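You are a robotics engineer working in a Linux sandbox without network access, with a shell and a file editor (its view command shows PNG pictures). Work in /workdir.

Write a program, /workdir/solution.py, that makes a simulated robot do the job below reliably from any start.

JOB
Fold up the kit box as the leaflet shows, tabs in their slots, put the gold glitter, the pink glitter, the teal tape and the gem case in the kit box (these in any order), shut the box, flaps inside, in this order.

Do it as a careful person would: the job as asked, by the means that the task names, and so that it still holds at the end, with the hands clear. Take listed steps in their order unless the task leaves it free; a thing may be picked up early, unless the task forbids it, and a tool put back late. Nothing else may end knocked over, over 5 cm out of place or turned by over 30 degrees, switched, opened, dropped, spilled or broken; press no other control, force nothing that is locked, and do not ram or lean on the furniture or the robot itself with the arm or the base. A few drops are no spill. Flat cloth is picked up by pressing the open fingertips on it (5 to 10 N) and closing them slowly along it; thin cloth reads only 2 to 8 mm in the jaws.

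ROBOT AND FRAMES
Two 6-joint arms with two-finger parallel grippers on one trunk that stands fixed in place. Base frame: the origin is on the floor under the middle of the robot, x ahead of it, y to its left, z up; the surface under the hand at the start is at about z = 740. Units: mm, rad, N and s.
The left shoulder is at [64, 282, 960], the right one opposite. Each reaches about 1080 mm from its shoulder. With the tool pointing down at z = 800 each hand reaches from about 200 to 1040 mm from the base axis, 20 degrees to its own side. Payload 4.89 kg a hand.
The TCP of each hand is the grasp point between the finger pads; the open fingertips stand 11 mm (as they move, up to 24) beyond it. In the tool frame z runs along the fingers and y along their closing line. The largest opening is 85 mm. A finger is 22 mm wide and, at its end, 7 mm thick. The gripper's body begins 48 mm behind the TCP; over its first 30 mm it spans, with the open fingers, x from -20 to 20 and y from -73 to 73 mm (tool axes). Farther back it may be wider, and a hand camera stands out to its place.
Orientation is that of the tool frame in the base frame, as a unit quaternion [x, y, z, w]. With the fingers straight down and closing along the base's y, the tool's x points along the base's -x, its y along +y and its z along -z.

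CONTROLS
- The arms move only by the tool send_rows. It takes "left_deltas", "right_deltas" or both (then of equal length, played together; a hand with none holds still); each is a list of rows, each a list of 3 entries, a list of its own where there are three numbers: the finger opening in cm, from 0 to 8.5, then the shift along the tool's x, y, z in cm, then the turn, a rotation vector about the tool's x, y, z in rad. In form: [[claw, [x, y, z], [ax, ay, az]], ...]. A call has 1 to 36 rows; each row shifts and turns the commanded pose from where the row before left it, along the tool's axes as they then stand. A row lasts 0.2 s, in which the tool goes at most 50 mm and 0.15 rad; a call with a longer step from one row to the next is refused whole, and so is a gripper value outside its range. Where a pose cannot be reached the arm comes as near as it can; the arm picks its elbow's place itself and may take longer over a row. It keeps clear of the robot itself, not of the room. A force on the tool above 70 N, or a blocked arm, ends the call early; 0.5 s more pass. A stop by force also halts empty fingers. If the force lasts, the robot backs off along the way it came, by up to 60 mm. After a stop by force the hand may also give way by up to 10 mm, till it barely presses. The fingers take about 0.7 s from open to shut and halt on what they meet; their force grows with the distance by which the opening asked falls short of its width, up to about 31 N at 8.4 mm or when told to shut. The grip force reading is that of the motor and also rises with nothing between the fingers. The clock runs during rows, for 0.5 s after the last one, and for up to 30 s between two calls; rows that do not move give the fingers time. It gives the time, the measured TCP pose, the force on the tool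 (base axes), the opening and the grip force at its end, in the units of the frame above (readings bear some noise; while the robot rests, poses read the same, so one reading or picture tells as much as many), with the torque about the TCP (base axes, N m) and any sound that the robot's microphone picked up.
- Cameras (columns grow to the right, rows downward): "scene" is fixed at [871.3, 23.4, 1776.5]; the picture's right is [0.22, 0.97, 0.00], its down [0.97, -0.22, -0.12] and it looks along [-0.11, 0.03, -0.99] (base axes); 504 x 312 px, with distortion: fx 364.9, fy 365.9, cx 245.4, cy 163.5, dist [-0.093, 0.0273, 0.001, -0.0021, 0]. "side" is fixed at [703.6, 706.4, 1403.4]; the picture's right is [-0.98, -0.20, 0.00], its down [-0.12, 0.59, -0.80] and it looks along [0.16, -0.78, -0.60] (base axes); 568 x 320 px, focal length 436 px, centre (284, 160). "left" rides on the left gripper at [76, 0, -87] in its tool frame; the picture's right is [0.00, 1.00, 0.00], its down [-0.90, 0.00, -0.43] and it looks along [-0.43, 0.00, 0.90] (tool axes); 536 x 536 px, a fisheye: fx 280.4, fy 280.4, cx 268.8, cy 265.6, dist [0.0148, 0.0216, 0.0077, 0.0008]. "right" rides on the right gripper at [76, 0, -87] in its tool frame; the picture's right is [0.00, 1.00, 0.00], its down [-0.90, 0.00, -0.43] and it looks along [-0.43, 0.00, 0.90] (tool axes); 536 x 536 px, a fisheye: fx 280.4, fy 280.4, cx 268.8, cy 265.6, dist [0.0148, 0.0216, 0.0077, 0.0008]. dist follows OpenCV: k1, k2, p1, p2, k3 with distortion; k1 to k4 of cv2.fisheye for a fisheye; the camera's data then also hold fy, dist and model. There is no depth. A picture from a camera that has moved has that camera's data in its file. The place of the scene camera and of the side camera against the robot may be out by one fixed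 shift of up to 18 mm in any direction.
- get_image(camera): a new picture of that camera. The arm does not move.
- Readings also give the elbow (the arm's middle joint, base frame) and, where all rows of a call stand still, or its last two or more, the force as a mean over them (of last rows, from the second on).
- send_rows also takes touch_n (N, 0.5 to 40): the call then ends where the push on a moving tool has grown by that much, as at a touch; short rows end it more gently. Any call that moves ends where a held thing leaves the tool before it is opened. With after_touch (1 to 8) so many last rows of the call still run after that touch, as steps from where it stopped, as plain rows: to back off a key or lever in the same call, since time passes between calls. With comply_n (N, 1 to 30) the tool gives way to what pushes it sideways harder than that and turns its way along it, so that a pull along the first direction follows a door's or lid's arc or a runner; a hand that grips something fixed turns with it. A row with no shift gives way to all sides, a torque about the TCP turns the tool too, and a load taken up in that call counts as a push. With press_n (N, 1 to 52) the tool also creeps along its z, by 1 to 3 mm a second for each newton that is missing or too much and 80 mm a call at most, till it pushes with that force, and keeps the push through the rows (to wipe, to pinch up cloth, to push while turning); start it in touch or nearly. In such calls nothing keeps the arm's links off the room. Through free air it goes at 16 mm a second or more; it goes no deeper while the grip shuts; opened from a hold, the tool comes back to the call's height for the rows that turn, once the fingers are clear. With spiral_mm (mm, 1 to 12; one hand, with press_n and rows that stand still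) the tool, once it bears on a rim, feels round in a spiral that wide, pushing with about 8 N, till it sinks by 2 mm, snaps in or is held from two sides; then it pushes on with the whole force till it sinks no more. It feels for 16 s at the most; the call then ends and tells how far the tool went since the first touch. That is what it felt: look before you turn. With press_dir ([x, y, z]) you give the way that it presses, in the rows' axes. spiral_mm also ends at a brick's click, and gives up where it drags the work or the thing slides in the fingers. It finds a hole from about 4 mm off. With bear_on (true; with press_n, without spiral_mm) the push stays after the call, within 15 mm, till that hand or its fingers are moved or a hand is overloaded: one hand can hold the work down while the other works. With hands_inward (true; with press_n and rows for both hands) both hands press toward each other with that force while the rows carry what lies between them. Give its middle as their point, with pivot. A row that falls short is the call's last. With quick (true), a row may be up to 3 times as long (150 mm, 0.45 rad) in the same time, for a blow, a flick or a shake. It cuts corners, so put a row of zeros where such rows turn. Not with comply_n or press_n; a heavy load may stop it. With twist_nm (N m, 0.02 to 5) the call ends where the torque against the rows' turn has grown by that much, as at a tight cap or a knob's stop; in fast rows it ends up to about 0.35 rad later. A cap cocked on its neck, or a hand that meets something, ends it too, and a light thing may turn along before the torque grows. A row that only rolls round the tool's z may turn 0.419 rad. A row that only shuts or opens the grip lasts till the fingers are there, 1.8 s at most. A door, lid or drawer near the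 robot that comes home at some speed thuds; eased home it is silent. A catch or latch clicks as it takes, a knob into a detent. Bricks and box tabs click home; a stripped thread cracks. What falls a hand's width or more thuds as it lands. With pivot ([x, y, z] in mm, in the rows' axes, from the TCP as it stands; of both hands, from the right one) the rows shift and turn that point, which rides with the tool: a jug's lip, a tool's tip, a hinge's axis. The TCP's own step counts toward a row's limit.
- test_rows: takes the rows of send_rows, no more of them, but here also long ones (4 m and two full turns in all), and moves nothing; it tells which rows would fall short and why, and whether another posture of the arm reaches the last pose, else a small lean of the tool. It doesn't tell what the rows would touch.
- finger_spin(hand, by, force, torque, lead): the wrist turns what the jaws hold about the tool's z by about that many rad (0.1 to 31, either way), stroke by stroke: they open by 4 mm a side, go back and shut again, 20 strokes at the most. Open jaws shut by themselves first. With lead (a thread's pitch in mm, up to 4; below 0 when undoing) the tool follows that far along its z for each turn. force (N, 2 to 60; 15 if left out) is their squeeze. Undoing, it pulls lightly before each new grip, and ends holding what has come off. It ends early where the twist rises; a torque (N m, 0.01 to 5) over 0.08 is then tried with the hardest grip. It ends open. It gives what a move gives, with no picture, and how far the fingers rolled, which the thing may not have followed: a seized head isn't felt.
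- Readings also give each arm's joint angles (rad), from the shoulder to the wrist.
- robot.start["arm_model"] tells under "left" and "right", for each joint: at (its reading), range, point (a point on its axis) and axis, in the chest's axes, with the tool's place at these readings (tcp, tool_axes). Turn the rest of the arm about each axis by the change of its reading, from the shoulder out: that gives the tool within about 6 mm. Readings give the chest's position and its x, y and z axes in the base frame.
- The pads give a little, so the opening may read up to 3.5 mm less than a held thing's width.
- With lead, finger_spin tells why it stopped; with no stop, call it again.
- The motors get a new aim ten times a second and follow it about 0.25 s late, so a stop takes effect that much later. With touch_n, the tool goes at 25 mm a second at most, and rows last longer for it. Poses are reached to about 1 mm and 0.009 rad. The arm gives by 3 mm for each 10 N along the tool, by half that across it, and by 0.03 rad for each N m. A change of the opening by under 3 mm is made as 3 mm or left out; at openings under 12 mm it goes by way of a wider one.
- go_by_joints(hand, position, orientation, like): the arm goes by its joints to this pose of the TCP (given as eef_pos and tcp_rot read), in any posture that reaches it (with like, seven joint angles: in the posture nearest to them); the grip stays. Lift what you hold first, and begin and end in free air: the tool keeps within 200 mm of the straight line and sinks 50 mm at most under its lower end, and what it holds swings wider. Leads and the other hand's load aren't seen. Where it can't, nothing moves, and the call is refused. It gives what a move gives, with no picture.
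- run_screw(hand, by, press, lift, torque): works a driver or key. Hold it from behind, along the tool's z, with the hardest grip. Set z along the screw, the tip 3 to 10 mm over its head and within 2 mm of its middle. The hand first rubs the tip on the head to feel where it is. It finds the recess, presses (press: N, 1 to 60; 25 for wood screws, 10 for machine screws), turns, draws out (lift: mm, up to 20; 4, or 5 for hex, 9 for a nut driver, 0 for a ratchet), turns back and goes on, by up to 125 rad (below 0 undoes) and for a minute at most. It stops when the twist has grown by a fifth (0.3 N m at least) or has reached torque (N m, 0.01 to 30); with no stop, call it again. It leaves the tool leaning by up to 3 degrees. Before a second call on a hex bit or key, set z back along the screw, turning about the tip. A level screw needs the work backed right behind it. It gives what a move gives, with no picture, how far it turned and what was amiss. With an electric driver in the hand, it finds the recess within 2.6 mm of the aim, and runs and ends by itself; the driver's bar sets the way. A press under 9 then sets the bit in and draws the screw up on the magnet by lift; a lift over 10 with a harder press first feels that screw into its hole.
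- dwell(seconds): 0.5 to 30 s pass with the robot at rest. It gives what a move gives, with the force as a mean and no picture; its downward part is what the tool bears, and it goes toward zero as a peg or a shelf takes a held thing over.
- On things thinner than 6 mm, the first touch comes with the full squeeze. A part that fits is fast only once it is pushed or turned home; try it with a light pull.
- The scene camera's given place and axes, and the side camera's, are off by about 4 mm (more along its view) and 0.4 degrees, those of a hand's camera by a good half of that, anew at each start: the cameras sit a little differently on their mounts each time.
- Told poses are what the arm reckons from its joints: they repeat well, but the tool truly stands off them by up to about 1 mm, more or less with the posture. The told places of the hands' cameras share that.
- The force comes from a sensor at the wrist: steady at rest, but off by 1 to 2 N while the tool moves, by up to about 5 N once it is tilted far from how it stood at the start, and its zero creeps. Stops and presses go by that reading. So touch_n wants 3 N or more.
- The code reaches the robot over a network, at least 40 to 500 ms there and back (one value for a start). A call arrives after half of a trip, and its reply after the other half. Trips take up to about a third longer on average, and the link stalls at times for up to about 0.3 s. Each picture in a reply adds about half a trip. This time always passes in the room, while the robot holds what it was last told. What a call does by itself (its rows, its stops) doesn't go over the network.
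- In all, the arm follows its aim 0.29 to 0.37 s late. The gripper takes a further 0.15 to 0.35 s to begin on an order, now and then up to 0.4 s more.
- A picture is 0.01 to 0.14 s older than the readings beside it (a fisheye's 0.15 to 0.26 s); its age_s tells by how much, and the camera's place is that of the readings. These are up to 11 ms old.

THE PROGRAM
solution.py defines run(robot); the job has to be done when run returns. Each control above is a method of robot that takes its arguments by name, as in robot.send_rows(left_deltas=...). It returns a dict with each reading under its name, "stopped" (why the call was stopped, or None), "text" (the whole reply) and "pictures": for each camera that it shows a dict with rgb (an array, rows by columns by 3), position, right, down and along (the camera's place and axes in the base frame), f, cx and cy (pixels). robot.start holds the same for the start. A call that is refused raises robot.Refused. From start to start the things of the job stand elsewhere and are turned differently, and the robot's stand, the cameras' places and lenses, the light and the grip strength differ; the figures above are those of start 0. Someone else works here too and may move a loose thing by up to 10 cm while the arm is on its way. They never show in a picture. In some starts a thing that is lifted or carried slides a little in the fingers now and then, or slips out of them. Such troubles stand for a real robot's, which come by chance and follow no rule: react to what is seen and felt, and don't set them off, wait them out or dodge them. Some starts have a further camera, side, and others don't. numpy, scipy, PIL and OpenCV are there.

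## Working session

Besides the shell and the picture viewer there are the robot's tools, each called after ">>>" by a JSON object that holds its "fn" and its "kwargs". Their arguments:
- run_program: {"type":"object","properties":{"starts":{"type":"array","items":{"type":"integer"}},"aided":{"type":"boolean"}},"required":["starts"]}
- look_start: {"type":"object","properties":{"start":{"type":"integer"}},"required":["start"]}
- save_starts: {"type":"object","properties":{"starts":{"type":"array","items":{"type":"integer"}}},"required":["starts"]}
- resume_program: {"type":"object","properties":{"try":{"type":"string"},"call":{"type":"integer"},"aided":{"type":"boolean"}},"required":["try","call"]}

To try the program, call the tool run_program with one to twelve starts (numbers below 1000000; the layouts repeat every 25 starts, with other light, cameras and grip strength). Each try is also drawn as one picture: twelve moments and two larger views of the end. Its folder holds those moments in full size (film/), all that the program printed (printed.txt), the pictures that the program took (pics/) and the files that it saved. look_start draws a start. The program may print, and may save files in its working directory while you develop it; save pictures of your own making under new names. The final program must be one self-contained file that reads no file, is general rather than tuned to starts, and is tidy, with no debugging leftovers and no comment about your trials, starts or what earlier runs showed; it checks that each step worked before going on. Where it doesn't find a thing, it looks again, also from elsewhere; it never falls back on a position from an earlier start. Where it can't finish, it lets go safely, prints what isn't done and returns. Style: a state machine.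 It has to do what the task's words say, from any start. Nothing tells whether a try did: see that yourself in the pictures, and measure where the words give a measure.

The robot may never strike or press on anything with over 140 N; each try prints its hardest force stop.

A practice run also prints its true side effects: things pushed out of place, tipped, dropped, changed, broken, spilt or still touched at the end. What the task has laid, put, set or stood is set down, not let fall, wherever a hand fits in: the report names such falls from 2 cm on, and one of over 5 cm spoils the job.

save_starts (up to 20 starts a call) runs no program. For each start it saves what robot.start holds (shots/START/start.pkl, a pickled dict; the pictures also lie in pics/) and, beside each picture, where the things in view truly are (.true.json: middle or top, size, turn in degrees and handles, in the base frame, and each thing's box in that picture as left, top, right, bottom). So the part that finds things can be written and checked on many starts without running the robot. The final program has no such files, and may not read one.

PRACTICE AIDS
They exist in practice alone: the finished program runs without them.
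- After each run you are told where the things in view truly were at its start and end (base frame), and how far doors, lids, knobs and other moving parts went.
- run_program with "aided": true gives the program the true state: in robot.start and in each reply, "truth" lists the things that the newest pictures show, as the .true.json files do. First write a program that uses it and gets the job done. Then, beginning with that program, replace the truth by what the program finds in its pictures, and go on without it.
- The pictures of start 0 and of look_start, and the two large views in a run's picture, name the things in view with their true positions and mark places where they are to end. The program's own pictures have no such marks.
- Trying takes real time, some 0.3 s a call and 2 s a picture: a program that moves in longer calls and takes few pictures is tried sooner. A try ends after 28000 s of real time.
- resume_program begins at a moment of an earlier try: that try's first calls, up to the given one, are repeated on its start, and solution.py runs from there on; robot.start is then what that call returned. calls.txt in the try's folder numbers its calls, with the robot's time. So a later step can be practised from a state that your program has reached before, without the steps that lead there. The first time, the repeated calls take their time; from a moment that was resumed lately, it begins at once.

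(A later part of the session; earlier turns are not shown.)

```bash
cd /workdir; sed -n 1,520p solution.py
```

```text
"""Fold the kit box, put the four craft things in it and shut it.

Lengths are in mm, angles in degrees, forces in N. Work on the box is written in the box's own
frame: the origin is on the table under the middle of its floor, y points to the lid, z up, and x
to the side that is farther from the robot. The hand at the front wall's end is `front`, the hand
at the lid's end is `rear`.
"""
import re
from collections import Counter, namedtuple
from itertools import product

import cv2
import numpy as np
from scipy.spatial.transform import Rotation

EX, EY, EZ = np.eye(3)
TABLE = 740.0
HANDS = {"left": 1, "right": -1}
FINGER = 11.0  # half of a finger's width

Pose = namedtuple("Pose", "position rotation width")


class Trouble(Exception):
    """A step did not go as it should."""


def sin(degrees):
    return np.sin(np.radians(degrees))


def cos(degrees):
    return np.cos(np.radians(degrees))


def unit(vector):
    return np.asarray(vector, float) / np.linalg.norm(vector)


def wrap(degrees):
    return (degrees + 180) % 360 - 180


def other_hand(hand):
    return "left" if hand == "right" else "right"


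def tip_length(width):
    """How far the fingertips stand beyond the TCP at this opening."""
    return np.sqrt(57.5 ** 2 - (37 - (85.4 - min(width, 85)) / 2) ** 2) - 33


class Frame:
    """A frame on the table. Its y has the given heading; side -1 mirrors its x."""

    def __init__(self, x, y, heading, side=1):
        self.x, self.y, self.heading, self.side = x, y, heading, side
        self.origin = np.array([x, y, TABLE])
        self.axes = np.array([[side * sin(heading), cos(heading), 0],
                              [-side * cos(heading), sin(heading), 0],
                              [0, 0, 1]])

    def to_base(self, points):
        return self.origin + np.asarray(points, float) @ self.axes.T

    def from_base(self, points):
        return (np.asarray(points, float) - self.origin) @ self.axes

    def moved(self, dx=0.0, dy=0.0, turn=0.0):
        """The frame shifted along its own axes and turned about its origin."""
        x, y, _ = self.to_base([dx, dy, 0])
        return Frame(x, y, self.heading + turn, self.side)

    def steps_to(self, goal):
        """Frames on the straight way to the goal, the goal included."""
        turn = wrap(goal.heading - self.heading)
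        parts = np.linspace(0, 1, int(abs(turn) / 6) + 2)[1:]
        return [Frame(self.x + k * (goal.x - self.x), self.y + k * (goal.y - self.y),
                      self.heading + k * turn, self.side) for k in parts]

    def tool(self, tip, camera=-EX, lean=0.0, toward=None, width=0.0):
        """The pose with the middle of the fingertips at `tip` and the hand's camera on the side
        `camera`. The hand leans from the upright to the side `toward`, by default the camera's."""
        z = self.axes @ (-sin(lean) * (camera if toward is None else toward) - cos(lean) * EZ)
        x = self.axes @ camera
        x = unit(x - z * (x @ z))
        rotation = Rotation.from_matrix(np.column_stack([x, np.cross(z, x), z]))
        return Pose(self.to_base(tip) - z * tip_length(width), rotation, width)


BASE = Frame(0, 0, 90)


# ---------------------------------------------------------------------------------------- the arms

class Arms:
    """Moves the hands through poses and keeps their last readings."""

    MAX_STRETCH = 805

    def __init__(self, robot):
        self.robot = robot
        self.reading = robot.start
        self.clicks = 0
        self.aim = {}
        for hand in HANDS:
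            self.aim[hand] = self.measured(hand, min(85.0, self.opening(hand)))

    def opening(self, hand):
        return self.reading[hand + "_width"]

    def force(self, hand):
        return np.array(self.reading[hand + "_contact_force"])

    def measured(self, hand, width=None):
        return Pose(np.array(self.reading[hand + "_eef_pos"]),
                    Rotation.from_quat(self.reading[hand + "_tcp_rot"]),
                    self.aim[hand].width if width is None else width)

    def tip(self, hand):
        pose = self.measured(hand)
        return pose.position + pose.rotation.apply(EZ) * tip_length(self.opening(hand))

    @staticmethod
    def stretch(hand, pose):
        """The distance that upper arm and forearm have to span for this pose."""
        along = pose.rotation.apply(EZ)
        wrist = pose.position - 242 * along - [60, 420 * HANDS[hand], 960]
        offset = np.arcsin(min(1.0, 134 / np.hypot(wrist[0], wrist[1])))
        bearing = np.arctan2(wrist[1], wrist[0]) + HANDS[hand] * offset
        ahead = np.array([np.cos(bearing), np.sin(bearing), 0])
        wrist = wrist - 100 * unit(np.cross(along, np.cross(EZ, ahead)))
        return np.hypot(wrist @ ahead, wrist[2])

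    def nearest(self, hand, poses):
        """The first of these poses that the hand reaches."""
        for pose in poses:
            if self.stretch(hand, pose) <= self.MAX_STRETCH:
                return pose
        raise Trouble("the place is out of reach")

    def note(self, reading):
        self.reading = reading
        self.clicks += sum(line.count("click") for line in reading["text"].splitlines()
                           if line.startswith("heard"))

    def send(self, rows, **options):
        """Plays the rows; returns why they stopped early, or an empty string."""
        deltas = {hand + "_deltas": hand_rows for hand, hand_rows in rows.items()}
        self.note(self.robot.send_rows(**deltas, **options))
        if any("out of reach" in key for key in self.reading):
            return "out of reach"
        return self.reading["stopped"] or ""

    def plan(self, paths, speed, turn_rate):
        """Rows for all hands, in step with each other, and the waypoint that each row leads to."""
        rows, leads_to = {hand: [] for hand in paths}, []
        now = {hand: self.aim[hand] for hand in paths}
        for index in range(max(map(len, paths.values()))):
            goal = {hand: path[min(index, len(path) - 1)] for hand, path in paths.items()}
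            shift = {hand: goal[hand].position - now[hand].position for hand in paths}
            turn = {hand: (now[hand].rotation.inv() * goal[hand].rotation).as_rotvec()
                    for hand in paths}
            seconds = max(max(np.linalg.norm(shift[hand]) / speed,
                              np.linalg.norm(turn[hand]) / turn_rate) for hand in paths)
            count = int(seconds / 0.2) + 1
            for hand in paths:
                for k in range(count):
                    axes = now[hand].rotation * Rotation.from_rotvec(turn[hand] * k / count)
                    rows[hand].append([goal[hand].width / 10,
                                       (axes.inv().apply(shift[hand]) / count / 10).tolist(),
                                       (turn[hand] / count).tolist()])
            leads_to += [index] * count
            now = goal
        return rows, leads_to

    def move(self, paths, speed=200, rest=1, carrying=False, **options):
        """Moves each hand through its list of poses. Returns whether a touch ended the move."""
        rows, leads_to = self.plan(paths, speed, 0.65)
        for hand, path in paths.items():
            rows[hand] += [[path[-1].width / 10, [0, 0, 0], [0, 0, 0]]] * rest
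        for first in range(0, len(leads_to) + rest, 36):
            stop = self.send({hand: rows[hand][first:first + 36] for hand in paths}, **options)
            if not stop:
                continue
            number = re.search(r"row (\d+)", stop)
            row = min(first + (int(number.group(1)) - 1 if number else 0), len(leads_to) - 1)
            for hand in paths:
                self.aim[hand] = self.measured(hand, rows[hand][row][0] * 10)
            if "as much as was asked" in stop:
                return True
            if carrying or "left the tool" not in stop:
                raise Trouble(stop)
            # Card that slides off an open finger reads as a loss of grip: go on.
            remainder = {hand: path[min(leads_to[row], len(path) - 1):]
                         for hand, path in paths.items()}
            return self.move(remainder, speed, rest, **options)
        for hand, path in paths.items():
            self.aim[hand] = path[-1]
        return False

    def lower(self, paths):
        """A slow move that should touch nothing."""
        if self.move(paths, touch_n=6):
            raise Trouble("something is in the way of the fingers")

    def shifted(self, hand, offset):
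        return self.aim[hand]._replace(position=self.aim[hand].position + offset)

    def grip(self, width, hand):
        self.move({hand: [self.aim[hand]._replace(width=width)]}, rest=3)

    def pinch(self, hand, least, most, what):
        """Shuts the fingers on something whose thickness lies between these two."""
        for _ in range(4):
            self.grip(0, hand)
            if self.opening(hand) < most:
                break
        if not least < self.opening(hand) < most:
            raise Trouble(what + " is not between the fingers")

    def press(self, force, hand, shift=0):
        """Presses straight down, also while the hand shifts, and goes on pressing."""
        down = self.aim[hand].rotation.inv().apply(-EZ).tolist()
        self.move({hand: [self.shifted(hand, shift)]}, speed=25, rest=4,
                  press_n=force, press_dir=down, bear_on=True)
        self.aim[hand] = self.measured(hand)

    def rise(self, height, hand, along_tool=False):
        """Takes the fingertips up to this height over the table; at full stretch, also back."""
        way = self.aim[hand].rotation.apply(EZ) if along_tool else EZ
        for _ in range(2):
            missing = TABLE + height - self.tip(hand)[2]
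            if missing > 4:
                poses = (self.shifted(hand, way / way[2] * missing - back * EX)
                         for back in range(0, 300, 5))
                self.move({hand: [self.nearest(hand, poses)]})
                self.settle(hand)

    def settle(self, *hands):
        """Takes over the measured pose of free hands where it has parted from the aim."""
        for hand in hands:
            pose, aim = self.measured(hand), self.aim[hand]
            if (np.linalg.norm(pose.position - aim.position) > 1
                    or (pose.rotation.inv() * aim.rotation).magnitude() > 0.012):
                self.aim[hand] = pose

    def wait(self, seconds):
        self.note(self.robot.dwell(seconds=seconds))

    def picture(self, camera):
        return self.robot.get_image(camera=camera)["pictures"][camera]


# ------------------------------------------------------------------------- the box and the things

Panel = namedtuple("Panel", "parent hinge outward outline")
NEAR, FAR = -1, 1


def both_halves(*corners):
    return list(corners) + [(-x, y) for x, y in reversed(corners)]


def blank_panels():
    """The panels as they lie in the flat blank, parents first."""
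    panels = {
        "floor": Panel(None, (0, 0), EY, both_halves((86.5, -66.5), (86.5, 66.5))),
        "front wall": Panel("floor", (0, -66.5), -EY, both_halves((87.5, -116.5), (87.5, -66.5))),
        "wall top": Panel("front wall", (0, -116.5), -EY, both_halves((84, -123.4), (84, -116.5))),
        "inner wall": Panel("wall top", (0, -123.4), -EY, both_halves(
            (31, -170.5), (31, -173.5), (65, -173.5), (65, -170.5), (81, -170.5), (84, -123.4))),
        "back wall": Panel("floor", (0, 66.5), EY, both_halves((87.5, 66.5), (87.5, 116.6))),
        "lid": Panel("back wall", (0, 116.6), EY, both_halves((83, 116.6), (83, 239.6))),
        "flap": Panel("lid", (0, 239.6), EY, both_halves((78, 239.6), (66, 282))),
    }
    pairs = {
        "side": (None, (86.5, 0), EX, [(86.5, -63.2), (136.5, -63.2), (136.5, 63.4), (86.5, 63.4)]),
        "front ear": ("side", (0, -63.2), -EY,
                      [(89.5, -122), (126, -122), (136, -102), (136, -63.2), (89.5, -63.2)]),
        "back ear": ("side", (0, 63.4), EY,
                     [(89.5, 63.4), (136, 63.4), (136, 100), (126, 119), (89.5, 119)]),
        "wing": ("lid", (82, 0), EX, [(82, 122), (93, 123.5), (100, 128), (110, 140), (120, 157),
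                                      (125.5, 170), (125.5, 217), (82, 233)]),
    }
    for kind, (parent, hinge, outward, outline) in pairs.items():
        for end in (NEAR, FAR):
            panels[paired(kind, end)] = Panel(
                paired(parent, end) if parent == "side" else parent or "floor",
                (end * hinge[0], hinge[1]), outward * [end, 1, 1],
                [(end * x, y) for x, y in outline])
    return panels


def paired(kind, end):
    return ("near " if end == NEAR else "far ") + kind


PANELS = blank_panels()
LOCKED_BY_TABS = ["front wall", "wall top", "inner wall"] + [
    paired(kind, end) for kind in ("side", "front ear") for end in (NEAR, FAR)]
SLOTS = [[(end * x, y, 3.1) for x, y in ((29, -61.5), (66, -61.5), (66, -57), (29, -57))]
         for end in (NEAR, FAR)]

Face = namedtuple("Face", "corners normal white")


def panel_faces(name):
    """The faces of a panel of the flat blank: both sides, and its edges, white where creased."""
    outline = np.array(PANELS[name].outline, float)
    creases = [panel for key, panel in PANELS.items()
               if panel.parent and name in (key, panel.parent)]
    faces = [Face([(*corner, z) for corner in outline], normal, True)
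             for z, normal in ((0, -EZ), (3, EZ))]
    sense = np.sign(cv2.contourArea(outline.astype(np.float32), oriented=True))
    for a, b in zip(outline, np.roll(outline, -1, 0)):
        creased = any(abs(((a + b) / 2 - crease.hinge) @ crease.outward[:2]) < 1.2
                      for crease in creases)
        faces.append(Face([(*a, 0), (*b, 0), (*b, 3), (*a, 3)],
                          sense * unit([b[1] - a[1], a[0] - b[0], 0]), creased))
    if name == "floor":
        faces += [Face(slot, EZ, False) for slot in SLOTS]
    return faces


class Shape:
    """The faces of the card for given fold angles, in the box's frame."""

    FACES = {name: panel_faces(name) for name in PANELS}
    CORNERS = {name: np.vstack([face.corners for face in faces]) for name, faces in FACES.items()}
    NORMALS = {name: np.array([face.normal for face in faces]) for name, faces in FACES.items()}
    WHITE = [face.white for faces in FACES.values() for face in faces]
    SIZES = np.array([len(face.corners) for faces in FACES.values() for face in faces])
    FIRST = np.cumsum(SIZES) - SIZES

    def __init__(self, folds):
        placed = {None: (np.eye(3), np.zeros(3))}
        corners, normals = [], []
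        for name, panel in PANELS.items():
            axis = np.cross(panel.outward, EZ)
            fold = Rotation.from_rotvec(axis * np.radians(folds[name])).as_matrix()
            hinge = np.array([*panel.hinge, 1.5])
            turn, shift = placed[panel.parent]
            turn, shift = placed[name] = turn @ fold, turn @ (hinge - fold @ hinge) + shift
            corners.append(self.CORNERS[name] @ turn.T + shift)
            normals.append(self.NORMALS[name] @ turn.T)
        self.corners, self.normals = np.vstack(corners), np.vstack(normals)
        self.middles = np.add.reduceat(self.corners, self.FIRST) / self.SIZES[:, None]


def on_inner_wall(top, inner):
    """The (y, z) of a spot near the inner wall's edge, with the front wall upright and its top
    and the inner wall at these angles."""
    headings, lengths = np.cumsum([90, top, inner]), np.array([50, 6.9, 37])
    return (-66.5 - lengths @ cos(headings) - 1.5 * sin(headings[2]),
            1.5 + lengths @ sin(headings) - 1.5 * cos(headings[2]))


# size: length, width and height; colour: least and most hue, least saturation; place: in the box
Thing = namedtuple("Thing", "size colour place")
THINGS = {
    "gold glitter": Thing((38, 38, 20), (-98, -55, 0.35), (3, -22)),
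    "pink glitter": Thing((38, 38, 20), (-8, 64, 0.27), (3, 27)),
    "teal tape": Thing((42, 42, 18), (158, 212, 0.2), (52, 3)),
    "gem case": Thing((50, 34, 18), (62, 108, 0.2), (-46, 3)),
}
BOARD = 8.0  # height of the board that the things stand on

Spot = namedtuple("Spot", "place heading support")


def thing_corners(thing, spot):
    """Points round the foot and the top of a thing, in the base frame."""
    length, width, height = thing.size
    if length == width:
        outline = [(length / 2 * cos(angle), width / 2 * sin(angle)) for angle in range(0, 360, 15)]
    else:
        outline = both_halves((width / 2, -length / 2), (width / 2, length / 2))
    return Frame(*spot.place, spot.heading).to_base(
        [(x, y, spot.support + z) for x, y in outline for z in (0, height)])


def in_box(spot, box):
    x, y, _ = box.from_base([*spot.place, TABLE])
    return abs(x) < 80 and abs(y) < 60


# ---------------------------------------------------------------------------------------- the eyes

def project(picture, points):
    """Pixels of points in the base frame, and whether the picture shows them."""
    offset = points - np.array(picture["position"])
    x, y, z = (offset @ np.array(picture[axis]) for axis in ("right", "down", "along"))
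    k = picture.get("dist", np.zeros(5))
    if picture.get("model") == "fisheye":
        radius = np.hypot(x, y) + 1e-9
        angle = np.arctan2(radius, z)
        gain = angle * np.polyval([*k[::-1], 1], angle ** 2) / radius
        u, v = x * gain, y * gain
    else:
        u, v = x / np.maximum(z, 1), y / np.maximum(z, 1)
        r2 = u * u + v * v
        gain = 1 + r2 * (k[0] + r2 * (k[1] + r2 * k[4]))
        u, v = (u * gain + 2 * k[2] * u * v + k[3] * (r2 + 2 * u * u),
                v * gain + 2 * k[3] * u * v + k[2] * (r2 + 2 * v * v))
    column = picture["cx"] + picture["f"] * u
    row = picture["cy"] + picture.get("fy", picture["f"]) * v
    rows, columns = picture["rgb"].shape[:2]
    shown = ((z > 0.4 * np.hypot(x, y)) & (column > 1) & (column < columns - 2)
             & (row > 1) & (row < rows - 2))
    return column.astype(np.float32), row.astype(np.float32), shown


def disc(radius):
    return cv2.getStructuringElement(cv2.MORPH_ELLIPSE, (2 * max(1, round(radius)) + 1,) * 2)


def blur(image, sigma):
    return cv2.GaussianBlur(image.astype(np.float32), (0, 0), sigma)


def blobs(mask, radius):
    """The mask without its thin lines and specks."""
    return cv2.morphologyEx(mask.astype(np.uint8), cv2.MORPH_OPEN, disc(radius))


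def centroid(outline):
    moments = cv2.moments(outline)
    return np.array([moments["m10"], moments["m01"]]) / moments["m00"]


class View:
    """A picture redrawn on a level plane: columns run along the base's x, rows along its y."""

    def __init__(self, picture, middle, reach, height, scale):
        self.eye, self.along = np.array(picture["position"]), np.array(picture["along"])
        self.plane, self.scale, self.ahead = TABLE + height, scale, 0.0
        self.corner = np.asarray(middle[:2], float) - reach
        steps = np.arange(int(2 * reach * scale)) / scale
        x, y = np.meshgrid(self.corner[0] + steps, self.corner[1] + steps)
        self.column, self.row, self.seen = project(
            picture, np.stack([x, y, np.full_like(x, self.plane)], -1))
        self.rgb = self.redrawn(np.asarray(picture["rgb"], np.float32)) + 8

    def redrawn(self, image):
        return cv2.remap(image, self.column, self.row, cv2.INTER_LINEAR)

    def pixels(self, points):
        """`ahead` is how far the camera truly stands ahead of its given place."""
        rays = points - self.eye - self.ahead * self.along
        on_plane = rays[:, :2] * (self.eye[2] - self.plane) / np.maximum(-rays[:, 2:], 30)
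        return (self.eye[:2] + on_plane - self.corner) * self.scale


class CardView(View):
    """A view in which the white card stands out by being less yellow than what is round it."""

    def __init__(self, picture, middle, reach, scale):
        super().__init__(picture, middle, reach, 3, scale)
        rgb = np.asarray(picture["rgb"], np.float32) + 8
        light = rgb.max(2)
        other = blobs(light < 0.3 * np.percentile(light, 80), 5) | blobs(light > 2 * rgb.min(2), 4)
        if picture.get("model") == "fisheye":
            column, row = round(picture["cx"]), round(picture["cy"])
            other[row + 18:, column - 22:column + 22] = 1  # the hand's own shut fingers
        self.seen &= self.redrawn(cv2.dilate(other, disc(3))) == 0
        blue = blur(np.log(self.rgb[..., 2] / self.rgb[..., 0]), 0.7)
        light = self.rgb.max(2)
        line = light / cv2.morphologyEx(light, cv2.MORPH_CLOSE, disc(4 * scale))
        blue -= 0.17 * np.clip(3 - 4 * line, 0, 1)
        self.merit = np.zeros_like(blue)
        for sigma in 24 * scale, 7 * scale:
            around = blur(blue * self.seen, sigma) / (blur(self.seen, sigma) + 1e-4)
            blue = np.clip(blue, around - 0.12, around + 0.15)
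            self.merit += np.clip((blue - around) / 0.05, -1, 1) * self.seen / 2

    def draw(self, box, shape):
        """The white of the card as it would show; higher faces hide lower ones."""
        canvas = np.zeros(self.seen.shape, np.uint8)
        corners = np.round(self.pixels(box.to_base(shape.corners)) * 16).astype(np.int32)
        facing = ((box.from_base(self.eye) - shape.middles) * shape.normals).sum(1) > 0
        for i in np.argsort(shape.middles[:, 2]):
            if facing[i]:
                polygon = corners[shape.FIRST[i]:shape.FIRST[i] + shape.SIZES[i]]
                cv2.fillPoly(canvas, [polygon], int(shape.WHITE[i]), shift=4)
        return canvas

    def score(self, box, shape):
        return cv2.sumElems(cv2.copyTo(self.merit, self.draw(box, shape)))[0]

    def slide(self, box, shape, turns, reach):
        """The best pose among these turns and all shifts up to `reach`."""
        pad = round(reach * self.scale)
        merit = np.pad(self.merit, pad)
        best, best_score = box, -np.inf
        for turn in turns:
            drawn = self.draw(box.moved(turn=turn), shape).astype(np.float32)
            _, score, _, peak = cv2.minMaxLoc(cv2.matchTemplate(merit, drawn, cv2.TM_CCORR))
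            if score > best_score:
                dx, dy = (np.array(peak) - pad) / self.scale
                best = Frame(box.x + dx, box.y + dy, box.heading + turn, box.side)
                best_score = score
        return best

    def climb(self, box, shape):
        """Improves a pose by ever smaller steps."""
        ways = np.array([[1, 0, 0], [0, 1, 0], [0, 0, 0.4], [0.5, 0, 0.4]])
        best = self.score(box, shape)
        for step in 2, 1, 0.5:
            for _ in range(8):
                nearby = [box.moved(*(sign * step * way)) for sign in (1, -1) for way in ways]
                scores = [self.score(pose, shape) for pose in nearby]
                if max(scores) <= best:
                    break
                best, box = max(scores), nearby[int(np.argmax(scores))]
        return box

    def calibrate(self, box, shape):
        """Finds the camera's place along its view from the known size of the flat blank."""
        fits = []
```

```bash
cd /workdir; sed -n 520,1000p solution.py
```

```text
        fits = []
        for self.ahead in np.arange(-12.0, 13, 1.5):
            pose = self.climb(box, shape)
            fits.append((self.score(pose, shape), self.ahead))
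        self.ahead = np.mean([ahead for _, ahead in sorted(fits)[-3:]])

    def agreement(self, box, shape):
        """How well the picture bears out the drawn outline: near 1 if it does, near 0 if not."""
        drawn = self.draw(box, shape)
        rim = (cv2.morphologyEx(drawn, cv2.MORPH_GRADIENT, disc(5 * self.scale)) > 0) & self.seen
        inside, outside = self.merit[rim & (drawn > 0)], self.merit[rim & (drawn == 0)]
        return (inside.mean() - outside.mean()) / 2 if min(inside.size, outside.size) > 200 else 0.0


class ColourView(View):
    """A view in which the things are told by hue and saturation, the table counting as grey."""

    def __init__(self, picture, middle, reach, scale):
        super().__init__(picture, middle, reach, 15, scale)
        rgb = np.asarray(picture["rgb"], np.float32).reshape(-1, 3) + 8
        light = rgb.max(1)
        plain = (light >= np.median(light)) & (light < 1.45 * rgb.min(1)) & (light < 255)
        grey = np.median(rgb[plain] / light[plain, None], 0) if plain.any() else 1
        red, green, blue = np.moveaxis(np.log(blur(self.rgb, 0.7) / grey), 2, 0)
        self.hue = np.degrees(np.arctan2(blue - green, red - green))
        self.saturation = np.hypot(blue - green, red - green)

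    def patches(self, thing):
        """The convex outlines of the patches that have the thing's colour and about its size."""
        least, most, saturation = thing.colour
        hued = self.seen & ((self.hue - least) % 360 < most - least)
        for factor in 1, 1.2, 1.45:
            mask = (hued & (self.saturation > factor * saturation)).astype(np.uint8)
            mask = cv2.morphologyEx(mask, cv2.MORPH_CLOSE, disc(2 * self.scale))
            for contour in cv2.findContours(mask, cv2.RETR_EXTERNAL, cv2.CHAIN_APPROX_SIMPLE)[0]:
                hull = cv2.convexHull(contour).astype(np.float32)
                if 300 < cv2.contourArea(contour) / self.scale ** 2 < 6000:
                    yield hull

    def fit(self, thing, patch, heading, support):
        """The spot at which the thing covers the patch, and how well it does, from 0 to 1."""
        spot = Spot(self.corner + centroid(patch) / self.scale, heading, support)
        for _ in range(3):
            outline = cv2.convexHull(self.pixels(thing_corners(thing, spot)).astype(np.float32))
            miss = (centroid(patch) - centroid(outline)) / self.scale
            spot = spot._replace(place=spot.place + miss)
        shared, _ = cv2.intersectConvexConvex(patch, outline)
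        return shared / (cv2.contourArea(patch) + cv2.contourArea(outline) - shared), spot

    def find(self, thing, support, least=0.6):
        """The spot where the thing shows best, or None."""
        headings = [0] if thing.size[0] == thing.size[1] else range(0, 180, 2)
        fits = [self.fit(thing, patch, heading, support)
                for patch in self.patches(thing) for heading in headings]
        mark, spot = max(fits, key=lambda fit: fit[0], default=(0, None))
        return spot if mark > least else None


Fit = namedtuple("Fit", "mark box folds ahead")


class Eyes:
    """Finds the box and the things in pictures, which come as a dict by camera."""

    def __init__(self):
        self.ahead = None
        self.scene_shift = np.zeros(3)
        self.misses = [], []

    def align_scene(self, rough, box):
        """Takes the scene camera's shift from where it and the hands' cameras saw the blank."""
        shift = box.to_base([0, 50, 0]) - rough.to_base([0, 50, 0])
        if np.linalg.norm(shift) < 28:
            self.scene_shift = shift

    def corrected(self, camera, picture):
        if camera != "scene":
            return picture
        return {**picture, "position": np.array(picture["position"]) + self.scene_shift}

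    def without_bias(self, seen, felt, axis):
        """The hands' cameras miss the box by a steady few mm, learnt where it was also felt."""
        miss = felt.origin - seen.origin
        if axis is not None and abs(miss[axis]) < 4.5 and np.linalg.norm(miss) < 8:
            self.misses[axis].append(miss[axis])
        dx, dy = (np.mean(misses) if misses else 0 for misses in self.misses)
        return Frame(seen.x + dx, seen.y + dy, seen.heading, seen.side)

    @staticmethod
    def find_thing(picture, name, middle, reach, support):
        view = ColourView(picture, middle, reach, 1.5 if reach < 200 else 0.7)
        return view.find(THINGS[name], support)

    @staticmethod
    def contents(pictures, box):
        """The spots of the things that the pictures show in the open box, by name."""
        views = [ColourView(picture, box.origin, 120, 1) for picture in pictures.values()]
        found = {}
        for name, thing in THINGS.items():
            spots = [spot for spot in (view.find(thing, 3, 0.4) for view in views)
                     if spot and in_box(spot, box)]
            if spots:
                found[name] = spots[0]._replace(place=np.mean([spot.place for spot in spots], 0))
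        return found

    @staticmethod
    def search_box(picture, folds, side):
        """The likeliest pose of the box anywhere in front of the robot, or None."""
        view, shape = CardView(picture, (780, 0), 640, 0.3), Shape(folds)
        box = view.climb(view.slide(Frame(780, 0, 0, side), shape, range(0, 360, 5), 450), shape)
        return box if view.agreement(box, shape) > 0.2 else None

    @staticmethod
    def fit_folds(views, poses, folds, ranges):
        """The best angles for these creases; the old ones stay unless they are clearly beaten."""
        def merit(trial):
            shape = Shape({**folds, **trial})
            change = sum(abs(angle - folds[name]) for name, angle in trial.items())
            return (sum(view.score(pose, shape) for view, pose in zip(views, poses))
                    - 1.5 * min(change, 25))

        trials = [dict(zip(ranges, angles)) for angles in product(*ranges.values())]
        folds.update(max([{}, *trials], key=merit))

    def fit_box(self, views, poses, expected, doubtful):
        """Refines the pose in each view, and the fold angles. Views that disagree fit nothing."""
        folds = dict(expected)
        locked = LOCKED_BY_TABS if folds["wall top"] > 80 else ()
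        for _ in range(2):
            poses = [view.climb(pose, Shape(folds)) for view, pose in zip(views, poses)]
            for name in sorted(doubtful):
                self.fit_folds(views, poses, folds, {name: range(-24, 127, 6)})
            for chain in ("front wall", "inner wall"), ("back wall", "lid"):
                if doubtful.issuperset(chain):
                    self.fit_folds(views, poses, folds, dict.fromkeys(chain, range(0, 97, 6)))
            for name in PANELS:
                if folds[name] and name not in locked:
                    self.fit_folds(views, poses, folds, {name: folds[name] + np.arange(-6, 7, 2)})
        shape = Shape(folds)
        poses = [view.climb(pose, shape) for view, pose in zip(views, poses)]
        marks = [view.agreement(pose, shape) for view, pose in zip(views, poses)]
        x, y, heading = np.array([(pose.x, pose.y, pose.heading) for pose in poses]).T
        agreed = min(marks) > 0.2 and np.hypot(np.ptp(x), np.ptp(y)) < 14 and np.ptp(heading) < 4
        box = Frame(x.mean(), y.mean(), heading.mean(), poses[0].side)
        return Fit(np.mean(marks) * agreed, box, folds, [view.ahead for view in views])

    def find_box(self, pictures, box, expected, doubtful):
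        """The fit of the box to the pictures, or None. The search starts from what is expected,
        and widens unless that fits well; the doubtful creases are tried at all angles."""
        middle, shape = box.to_base([0, 50, 0]), Shape(expected)
        coarse, views = ([CardView(picture, middle, 330, scale) for picture in pictures.values()]
                         for scale in (0.4, 1))
        fits = []
        for turns, reach in (range(-4, 5, 2), 15), (range(-45, 46, 3), 130):
            poses = [view.slide(box, shape, turns, reach) for view in coarse]
            for view, pose, ahead in zip(views, poses, self.ahead or (0.0, 0.0)):
                view.ahead = ahead
                if not self.ahead and not any(expected.values()):
                    view.calibrate(pose, shape)
            fits.append(self.fit_box(views, poses, expected, doubtful))
            if fits[0].mark > 0.5:
                break
        best = max(fits, key=lambda fit: fit.mark)
        if best.mark < 0.3:
            return None
        self.ahead = best.ahead
        return best


# ----------------------------------------------------------------------------------------- the job

Grasp = namedtuple("Grasp", "hand pose back lean radius edge")

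WIDE = 80  # the rear hand's opening as it shuts the lid
MOST_VISITS = {"fold_sides": 14, "pack": 24, "recover": 14}


def backed(grasp, height, width, lift=0):
    """The grasp's pose, drawn back along the fingers to this height and lifted straight up."""
    position, rotation, _ = grasp.pose
    shift = lift * EZ - rotation.apply(EZ) * height / cos(grasp.lean)
    return Pose(position + shift, rotation, width)


class Job:
    """The states of the job. Each checks by the last look whether its step is done; if not, it
    does the step and looks again. It returns the name of the next state."""

    def __init__(self, robot):
        self.arms = Arms(robot)
        self.eyes = Eyes()
        self.box = self.front = self.rear = self.board = self.grasp = None
        self.work_x, self.roomy_x = 745, 820
        self.folds = dict.fromkeys(PANELS, 0.0)
        self.doubtful = set()
        self.packed, self.slides, self.failed_ways = {}, Counter(), []
        self.step = "survey"

    # -- looking

    def picture(self, camera):
        return self.eyes.corrected(camera, self.arms.picture(camera))

    def park_pose(self, hand, back=0):
        return BASE.tool([self.work_x - 90 - back, 340 * HANDS[hand], 215])

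    def park(self, back):
        self.arms.move({hand: [self.park_pose(hand, back)] for hand in HANDS}, rest=2)

    def hover(self, higher):
        """Takes both hands over the box and returns their pictures."""
        arms = self.arms
        flat_lid = self.folds["back wall"] < 15
        x, y, _ = self.box.to_base([0, 45 if flat_lid else 20, 0])
        height = (165 if flat_lid else 215) + higher
        arms.move({hand: [arms.nearest(hand, (
            BASE.tool([x - 10 - back, y + side * (110 + back / 2), height])
            for back in range(0, 400, 10)))] for hand, side in HANDS.items()}, rest=2)
        arms.settle(*HANDS)
        return {hand: self.picture(hand) for hand in HANDS}

    def expect(self, angles):
        """Notes where these creases should come to rest; the next look measures them afresh."""
        self.folds.update(angles)
        self.doubtful.update(angles)

    def look(self, felt=None):
        """Finds the box, its folds and what is in it. `felt` is the axis of the base along which
        the fingers have just told the box's place."""
        for higher in 0, 50, 25:
            pictures = self.hover(higher)
            found = self.eyes.find_box(pictures, self.box, self.folds, self.doubtful)
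            if found:
                break
            self.park(2 * higher)
            rough = self.eyes.search_box(self.picture("scene"), self.folds, self.box.side)
            self.box = rough or self.box
        else:
            raise Trouble("the box is not in sight")
        self.box = self.eyes.without_bias(found.box, self.box, felt)
        self.folds, self.doubtful = found.folds, set()
        if self.folds["back wall"] > 15 and self.folds["lid"] < 45:
            self.packed = self.eyes.contents(pictures, self.box)

    def find_thing(self, picture, name, middle=(850, 0), reach=600):
        spot = self.eyes.find_thing(picture, name, middle, reach, BOARD)
        if spot and self.board:
            across, along, _ = self.board.from_base([*spot.place, TABLE])
            if abs(across) > 28 or abs(along) > 150:
                return self.eyes.find_thing(picture, name, middle, reach, 0.0)
        return spot

    def locate(self, name):
        """Where a thing stands, as two pictures agree. Till they do, the hands move aside and
        look again: an arm may hide the thing, or have its colour."""
        seen = []
        for back in None, 0, 120, 240:
            if back is not None:
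                self.park(back)
            for camera in ("scene", *HANDS):
                spot = self.find_thing(self.picture(camera), name)
                if spot and any(np.linalg.norm(spot.place - place) < 22 for place in seen):
                    return spot
                if spot:
                    seen.append(spot.place)
        raise Trouble(f"the {name} is not in sight")

    def find_again(self, hand, name, spot, within):
        """A thing's spot as the hand sees it from close by."""
        found = self.find_thing(self.picture(hand), name, spot.place, 140)
        if found is None or np.linalg.norm(found.place - spot.place) > within:
            raise Trouble(f"the {name} is no longer where it was")
        return found

    def tip(self, hand):
        return self.box.from_base(self.arms.tip(hand))

    def push(self, hand):
        return self.arms.force(hand) @ self.box.axes

    # -- holding and moving the box

    def pin(self, hand, x, y, force, lean, other):
        """One hand presses the card on the table while the other goes to the pose `other`."""
        camera = EY if hand == self.rear else -EY
        contact = 3 + FINGER * sin(lean)
        self.arms.move({hand: [self.box.tool([x, y, 70], camera, lean)], other_hand(hand): [other]})
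        self.arms.lower({hand: [self.box.tool([x, y, contact + 3], camera, lean)]})
        self.arms.press(force, hand)

    def pinch_pose(self, box, height=25, width=0):
        return box.tool([0, -63, height])._replace(width=width)

    def pinch_front_wall(self, other):
        arms = self.arms
        arms.move({self.front: [self.pinch_pose(self.box, 70, 34)], self.rear: [other]})
        arms.lower({self.front: [self.pinch_pose(self.box, 25, 34)]})
        arms.pinch(self.front, 6, 13, "the front wall")

    def carry(self, goal):
        """Slides the box by its pinched front wall."""
        path = [self.pinch_pose(step, 25.5) for step in self.box.steps_to(goal)]
        self.arms.move({self.front: path + [self.pinch_pose(goal)]}, speed=70, carrying=True)
        self.box = goal

    def release_front_wall(self):
        """Lets go, and presses the tabs home again: every pinch eases them a little."""
        arms, front = self.arms, self.front
        x, y, _ = self.tip(front)
        arms.grip(34, front)
        arms.rise(64, front)
        arms.move({front: [self.box.tool([x, y + 3, 63])]}, rest=3)
        arms.lower({front: [self.box.tool([x, y + 3, 58])]})
        arms.press(45, front)
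        arms.wait(2)
        arms.rise(80, front)

    def work_place(self, x=None):
        """Where both hands reach all of the box: lengthwise across the robot's front."""
        side = self.box.side
        return Frame(x or self.work_x, -105 * side, 90 * side, side)

    def blank_place(self):
        """For the near side the blank lies farther off, to have table under the fingers."""
        return self.work_place(self.roomy_x if NEAR in self.unfolded("side", 70) else self.work_x)

    def packing_place(self):
        """The open lid points at the robot."""
        return Frame(self.work_x, 0, 180, self.box.side)

    def astray(self, goal):
        return (np.hypot(goal.x - self.box.x, goal.y - self.box.y) > 15
                or abs(wrap(goal.heading - self.box.heading)) > 5)

    def bring(self, goal):
        """Slides the box to the goal unless it is there."""
        if self.astray(goal):
            self.pinch_front_wall(self.park_pose(self.rear))
            self.carry(goal)
            self.release_front_wall()

    def let_go(self):
        """Puts back what is held, opens what is pinched and draws the hands back; the hand that
        holds the box down goes last."""
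        arms, grasp = self.arms, self.grasp
        for hand in HANDS:
            arms.aim[hand] = arms.measured(hand)
        if grasp and arms.opening(grasp.hand) > 12:
            arms.rise(85, grasp.hand, along_tool=True)
            arms.move({grasp.hand: [backed(grasp, 70, 0), backed(grasp, 20, 0)]}, speed=120)
            arms.move({grasp.hand: [backed(grasp, -4, 0)]}, touch_n=4, rest=0)
        self.grasp = None
        for hand in sorted(HANDS, key=lambda hand: arms.force(hand)[2]):
            if arms.opening(hand) > arms.aim[hand].width + 1.2:
                arms.grip(min(85, arms.opening(hand) + 20), hand)
            arms.rise(215 if self.folds["flap"] > 40 else 120, hand, along_tool=True)

    # -- folding

    def edge_pose(self, hinge, outward, camera, radius, height):
        """The flat side of the shut fingers stands `radius` outside the crease."""
        return self.box.tool(np.array([*hinge, height]) + outward * (radius + FINGER + 1), camera)

    def lift_edge(self, hand, hinge, outward, length, camera, top):
        """Breaks a crease by pushing on the panel's edge and taking it up by friction.
        The box's frame is moved to where the edge was felt."""
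        arms = self.arms

        def at(radius, height):
            return self.edge_pose(hinge, outward, camera, radius, height)

        arms.move({hand: [at(length + 9, 70)]})
        arms.lower({hand: [at(length + 9, 6)]})
        arms.settle(hand)
        free = self.push(hand)
        on_table = arms.move({hand: [at(length + 9, -7)]}, speed=8, rest=0, touch_n=3)
        level = self.tip(hand)[2] - 0.6 if on_table else 0.2
        radius = length - 4
        arms.move({hand: [at(length + 9, level), at(radius, level)]}, speed=25)
        for _ in range(6):
            load = (self.push(hand) - free) @ outward
            if load > 15.5:
                break
            radius -= min(5, (17 - load) / 1.7)
            arms.move({hand: [at(radius, level)]}, speed=25)
        else:
            raise Trouble("the panel's edge was not felt")
        felt = (self.tip(hand)[:2] - hinge) @ outward[:2] - FINGER - 1
        arc = [at(radius - length * (1 - cos(angle)) - 2.5 * min(1, angle / 25),
                  level + 0.6 + (length - (length - radius) / 4) * sin(angle))
               for angle in np.linspace(0, top, 7)[1:]]
        arms.move({hand: arc}, speed=25)
        lifted = (self.push(hand) - free) @ outward > 4
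        arms.move({hand: [at(length + 9, length * sin(top)), at(length + 9, level + 2)]}, speed=100)
        if not lifted:
            raise Trouble("the panel slid off the fingers")
        self.box = self.box.moved(*(outward[:2] * (felt - length)))

    def fold_panel(self, hand, name, along, length, camera, bend, seconds, rest):
        """Lifts a panel and bends it past upright, so that it springs back to the angle `rest`."""
        arms, outward = self.arms, PANELS[name].outward
        hinge = np.array(PANELS[name].hinge) + np.abs(outward[1::-1]) * along
        if self.folds[name] < 20:
            self.lift_edge(hand, hinge, outward, length, camera, 32)
        else:
            arms.move({hand: [self.edge_pose(hinge, outward, camera, length + 9, 70)]})
            arms.lower({hand: [self.edge_pose(hinge, outward, camera, length + 9, 3)]})

        def at(angle):
            if angle < 90:
                overlap = np.interp(angle, [11, 45, 90], [length * sin(11) - 1, 10, 10.5])
                radius = length * cos(angle) - np.interp(angle, [30, 60], [4, 0])
                height = length * sin(angle) - overlap
            else:
                radius = (length - 12) * cos(angle)
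                height = 1.5 + (length - 12) * sin(angle) - 1.5 * cos(angle)
            return self.edge_pose(hinge, outward, camera, radius + 1.5 * sin(angle) - 1, height)

        self.expect({name: rest})
        arms.move({hand: [at(a) for a in np.linspace(11, bend, int(bend / 9) + 1)]}, speed=45)
        arms.wait(seconds)
        arms.move({hand: [at(a) for a in np.linspace(bend, 70, 6)[1:]]}, speed=100, rest=0)
        arms.move({hand: [arms.shifted(hand, self.box.axes @ (15 * outward + 60 * EZ))]})

    def ear_pose(self, end, row, angle, lean, gap=0.0, height=18):
        """The shut fingers stand against an ear's outside; row is -1 in front, 1 at the back."""
        along = np.array([-end * sin(angle), row * cos(angle), 0])
        normal = np.array([end * cos(angle), row * sin(angle), 0])
        corner = np.clip(3 * normal, -1, 1) * [FINGER, 8, 0]
        tip = [end * 86.5, row * 63.2, height] + 42 * along + (1.5 + gap) * normal + corner
        return self.box.tool(tip, lean=lean, toward=row * EY)

    def fold_ear(self, hand, end, row, bend, lean):
        arms = self.arms
        arms.move({hand: [self.ear_pose(end, row, 0, lean, 26, 75)]})
        arms.lower({hand: [self.ear_pose(end, row, 0, lean, 26)]})
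        self.expect({paired("front ear" if row < 0 else "back ear", end): 88})
        arms.move({hand: [self.ear_pose(end, row, a, lean) for a in np.linspace(0, bend, 16)]},
                  speed=50)
        arms.wait(8)
        arms.move({hand: [self.ear_pose(end, row, a, lean) for a in np.linspace(bend, 65, 6)[1:]]},
                  speed=100, rest=0)
        arms.rise(80, hand)

    def astride_pose(self, outer, inner):
        """The open fingertips are at these (y, z), one outside the front wall and one inside."""
        (y, z), (dy, dz) = np.add(outer, inner) / 2, np.subtract(inner, outer)
        return self.box.tool([52, y, z], -EX, np.degrees(np.arctan2(dz, dy)), -EY, np.hypot(dy, dz))

    def crease_flat_wall(self):
        """Breaks the inner wall's crease, then pushes on till the front wall's is broken too."""
        arms, front = self.arms, self.front
        self.lift_edge(front, (0, -120), -EY, 50.5, -EY, 50)
        self.box = self.box.moved(dy=-1)
        sweep = [(-66.5 - radius * cos(angle), min(72, radius * sin(angle) - 12))
                 for angle, radius in zip(range(10, 90, 10), (99, 96, 94, 93, 92, 92, 92, 92))]
        sweep.append((-52.5, 72))
        self.expect({"front wall": 35, "inner wall": 35})
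        arms.move({front: [self.box.tool([0, y - FINGER, z], -EY) for y, z in sweep]}, speed=45)
        arms.move({front: [self.box.tool([0, -155, 72], -EY)]}, speed=100, rest=0)

    def raise_open_wall(self):
        """The inner finger pushes the inner wall up and over, which stands the front wall up.
        The hand leans, since the sprung fingertip gives way to a push on its back."""
        arms, front = self.arms, self.front
        way = [(-160, 62), (-136, 62), (-112, 77), (-87, 83), (-60, 82), (-42, 76), (-30, 63)]
        poses = [self.astride_pose((y - 50 * cos(30), z - 50 * sin(30)), (y, z)) for y, z in way]
        arms.move({front: poses[:1]})
        arms.move({front: poses}, speed=50)

    def raise_hooked_wall(self):
        """Where the inner wall is well bent already, the outer finger stands the front wall up
        and the other comes down on the inner wall."""
        arms, front = self.arms, self.front
        arms.move({front: [self.astride_pose((-122, 90), (-39, 102))]}, rest=2)
        arms.move({front: [self.astride_pose(outer, inner) for outer, inner in (
            ((-122, 16), (-39, 28)), ((-103, 24), (-21, 42)), ((-89, 37), (-10, 66)),
            ((-69, 43), (3, 86)))]}, speed=50)
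        for inner in (-12, 86), (-28, 82), (-28, 64):
            arms.move({front: [self.astride_pose((-69, 43), inner)]}, speed=40, rest=2)
```

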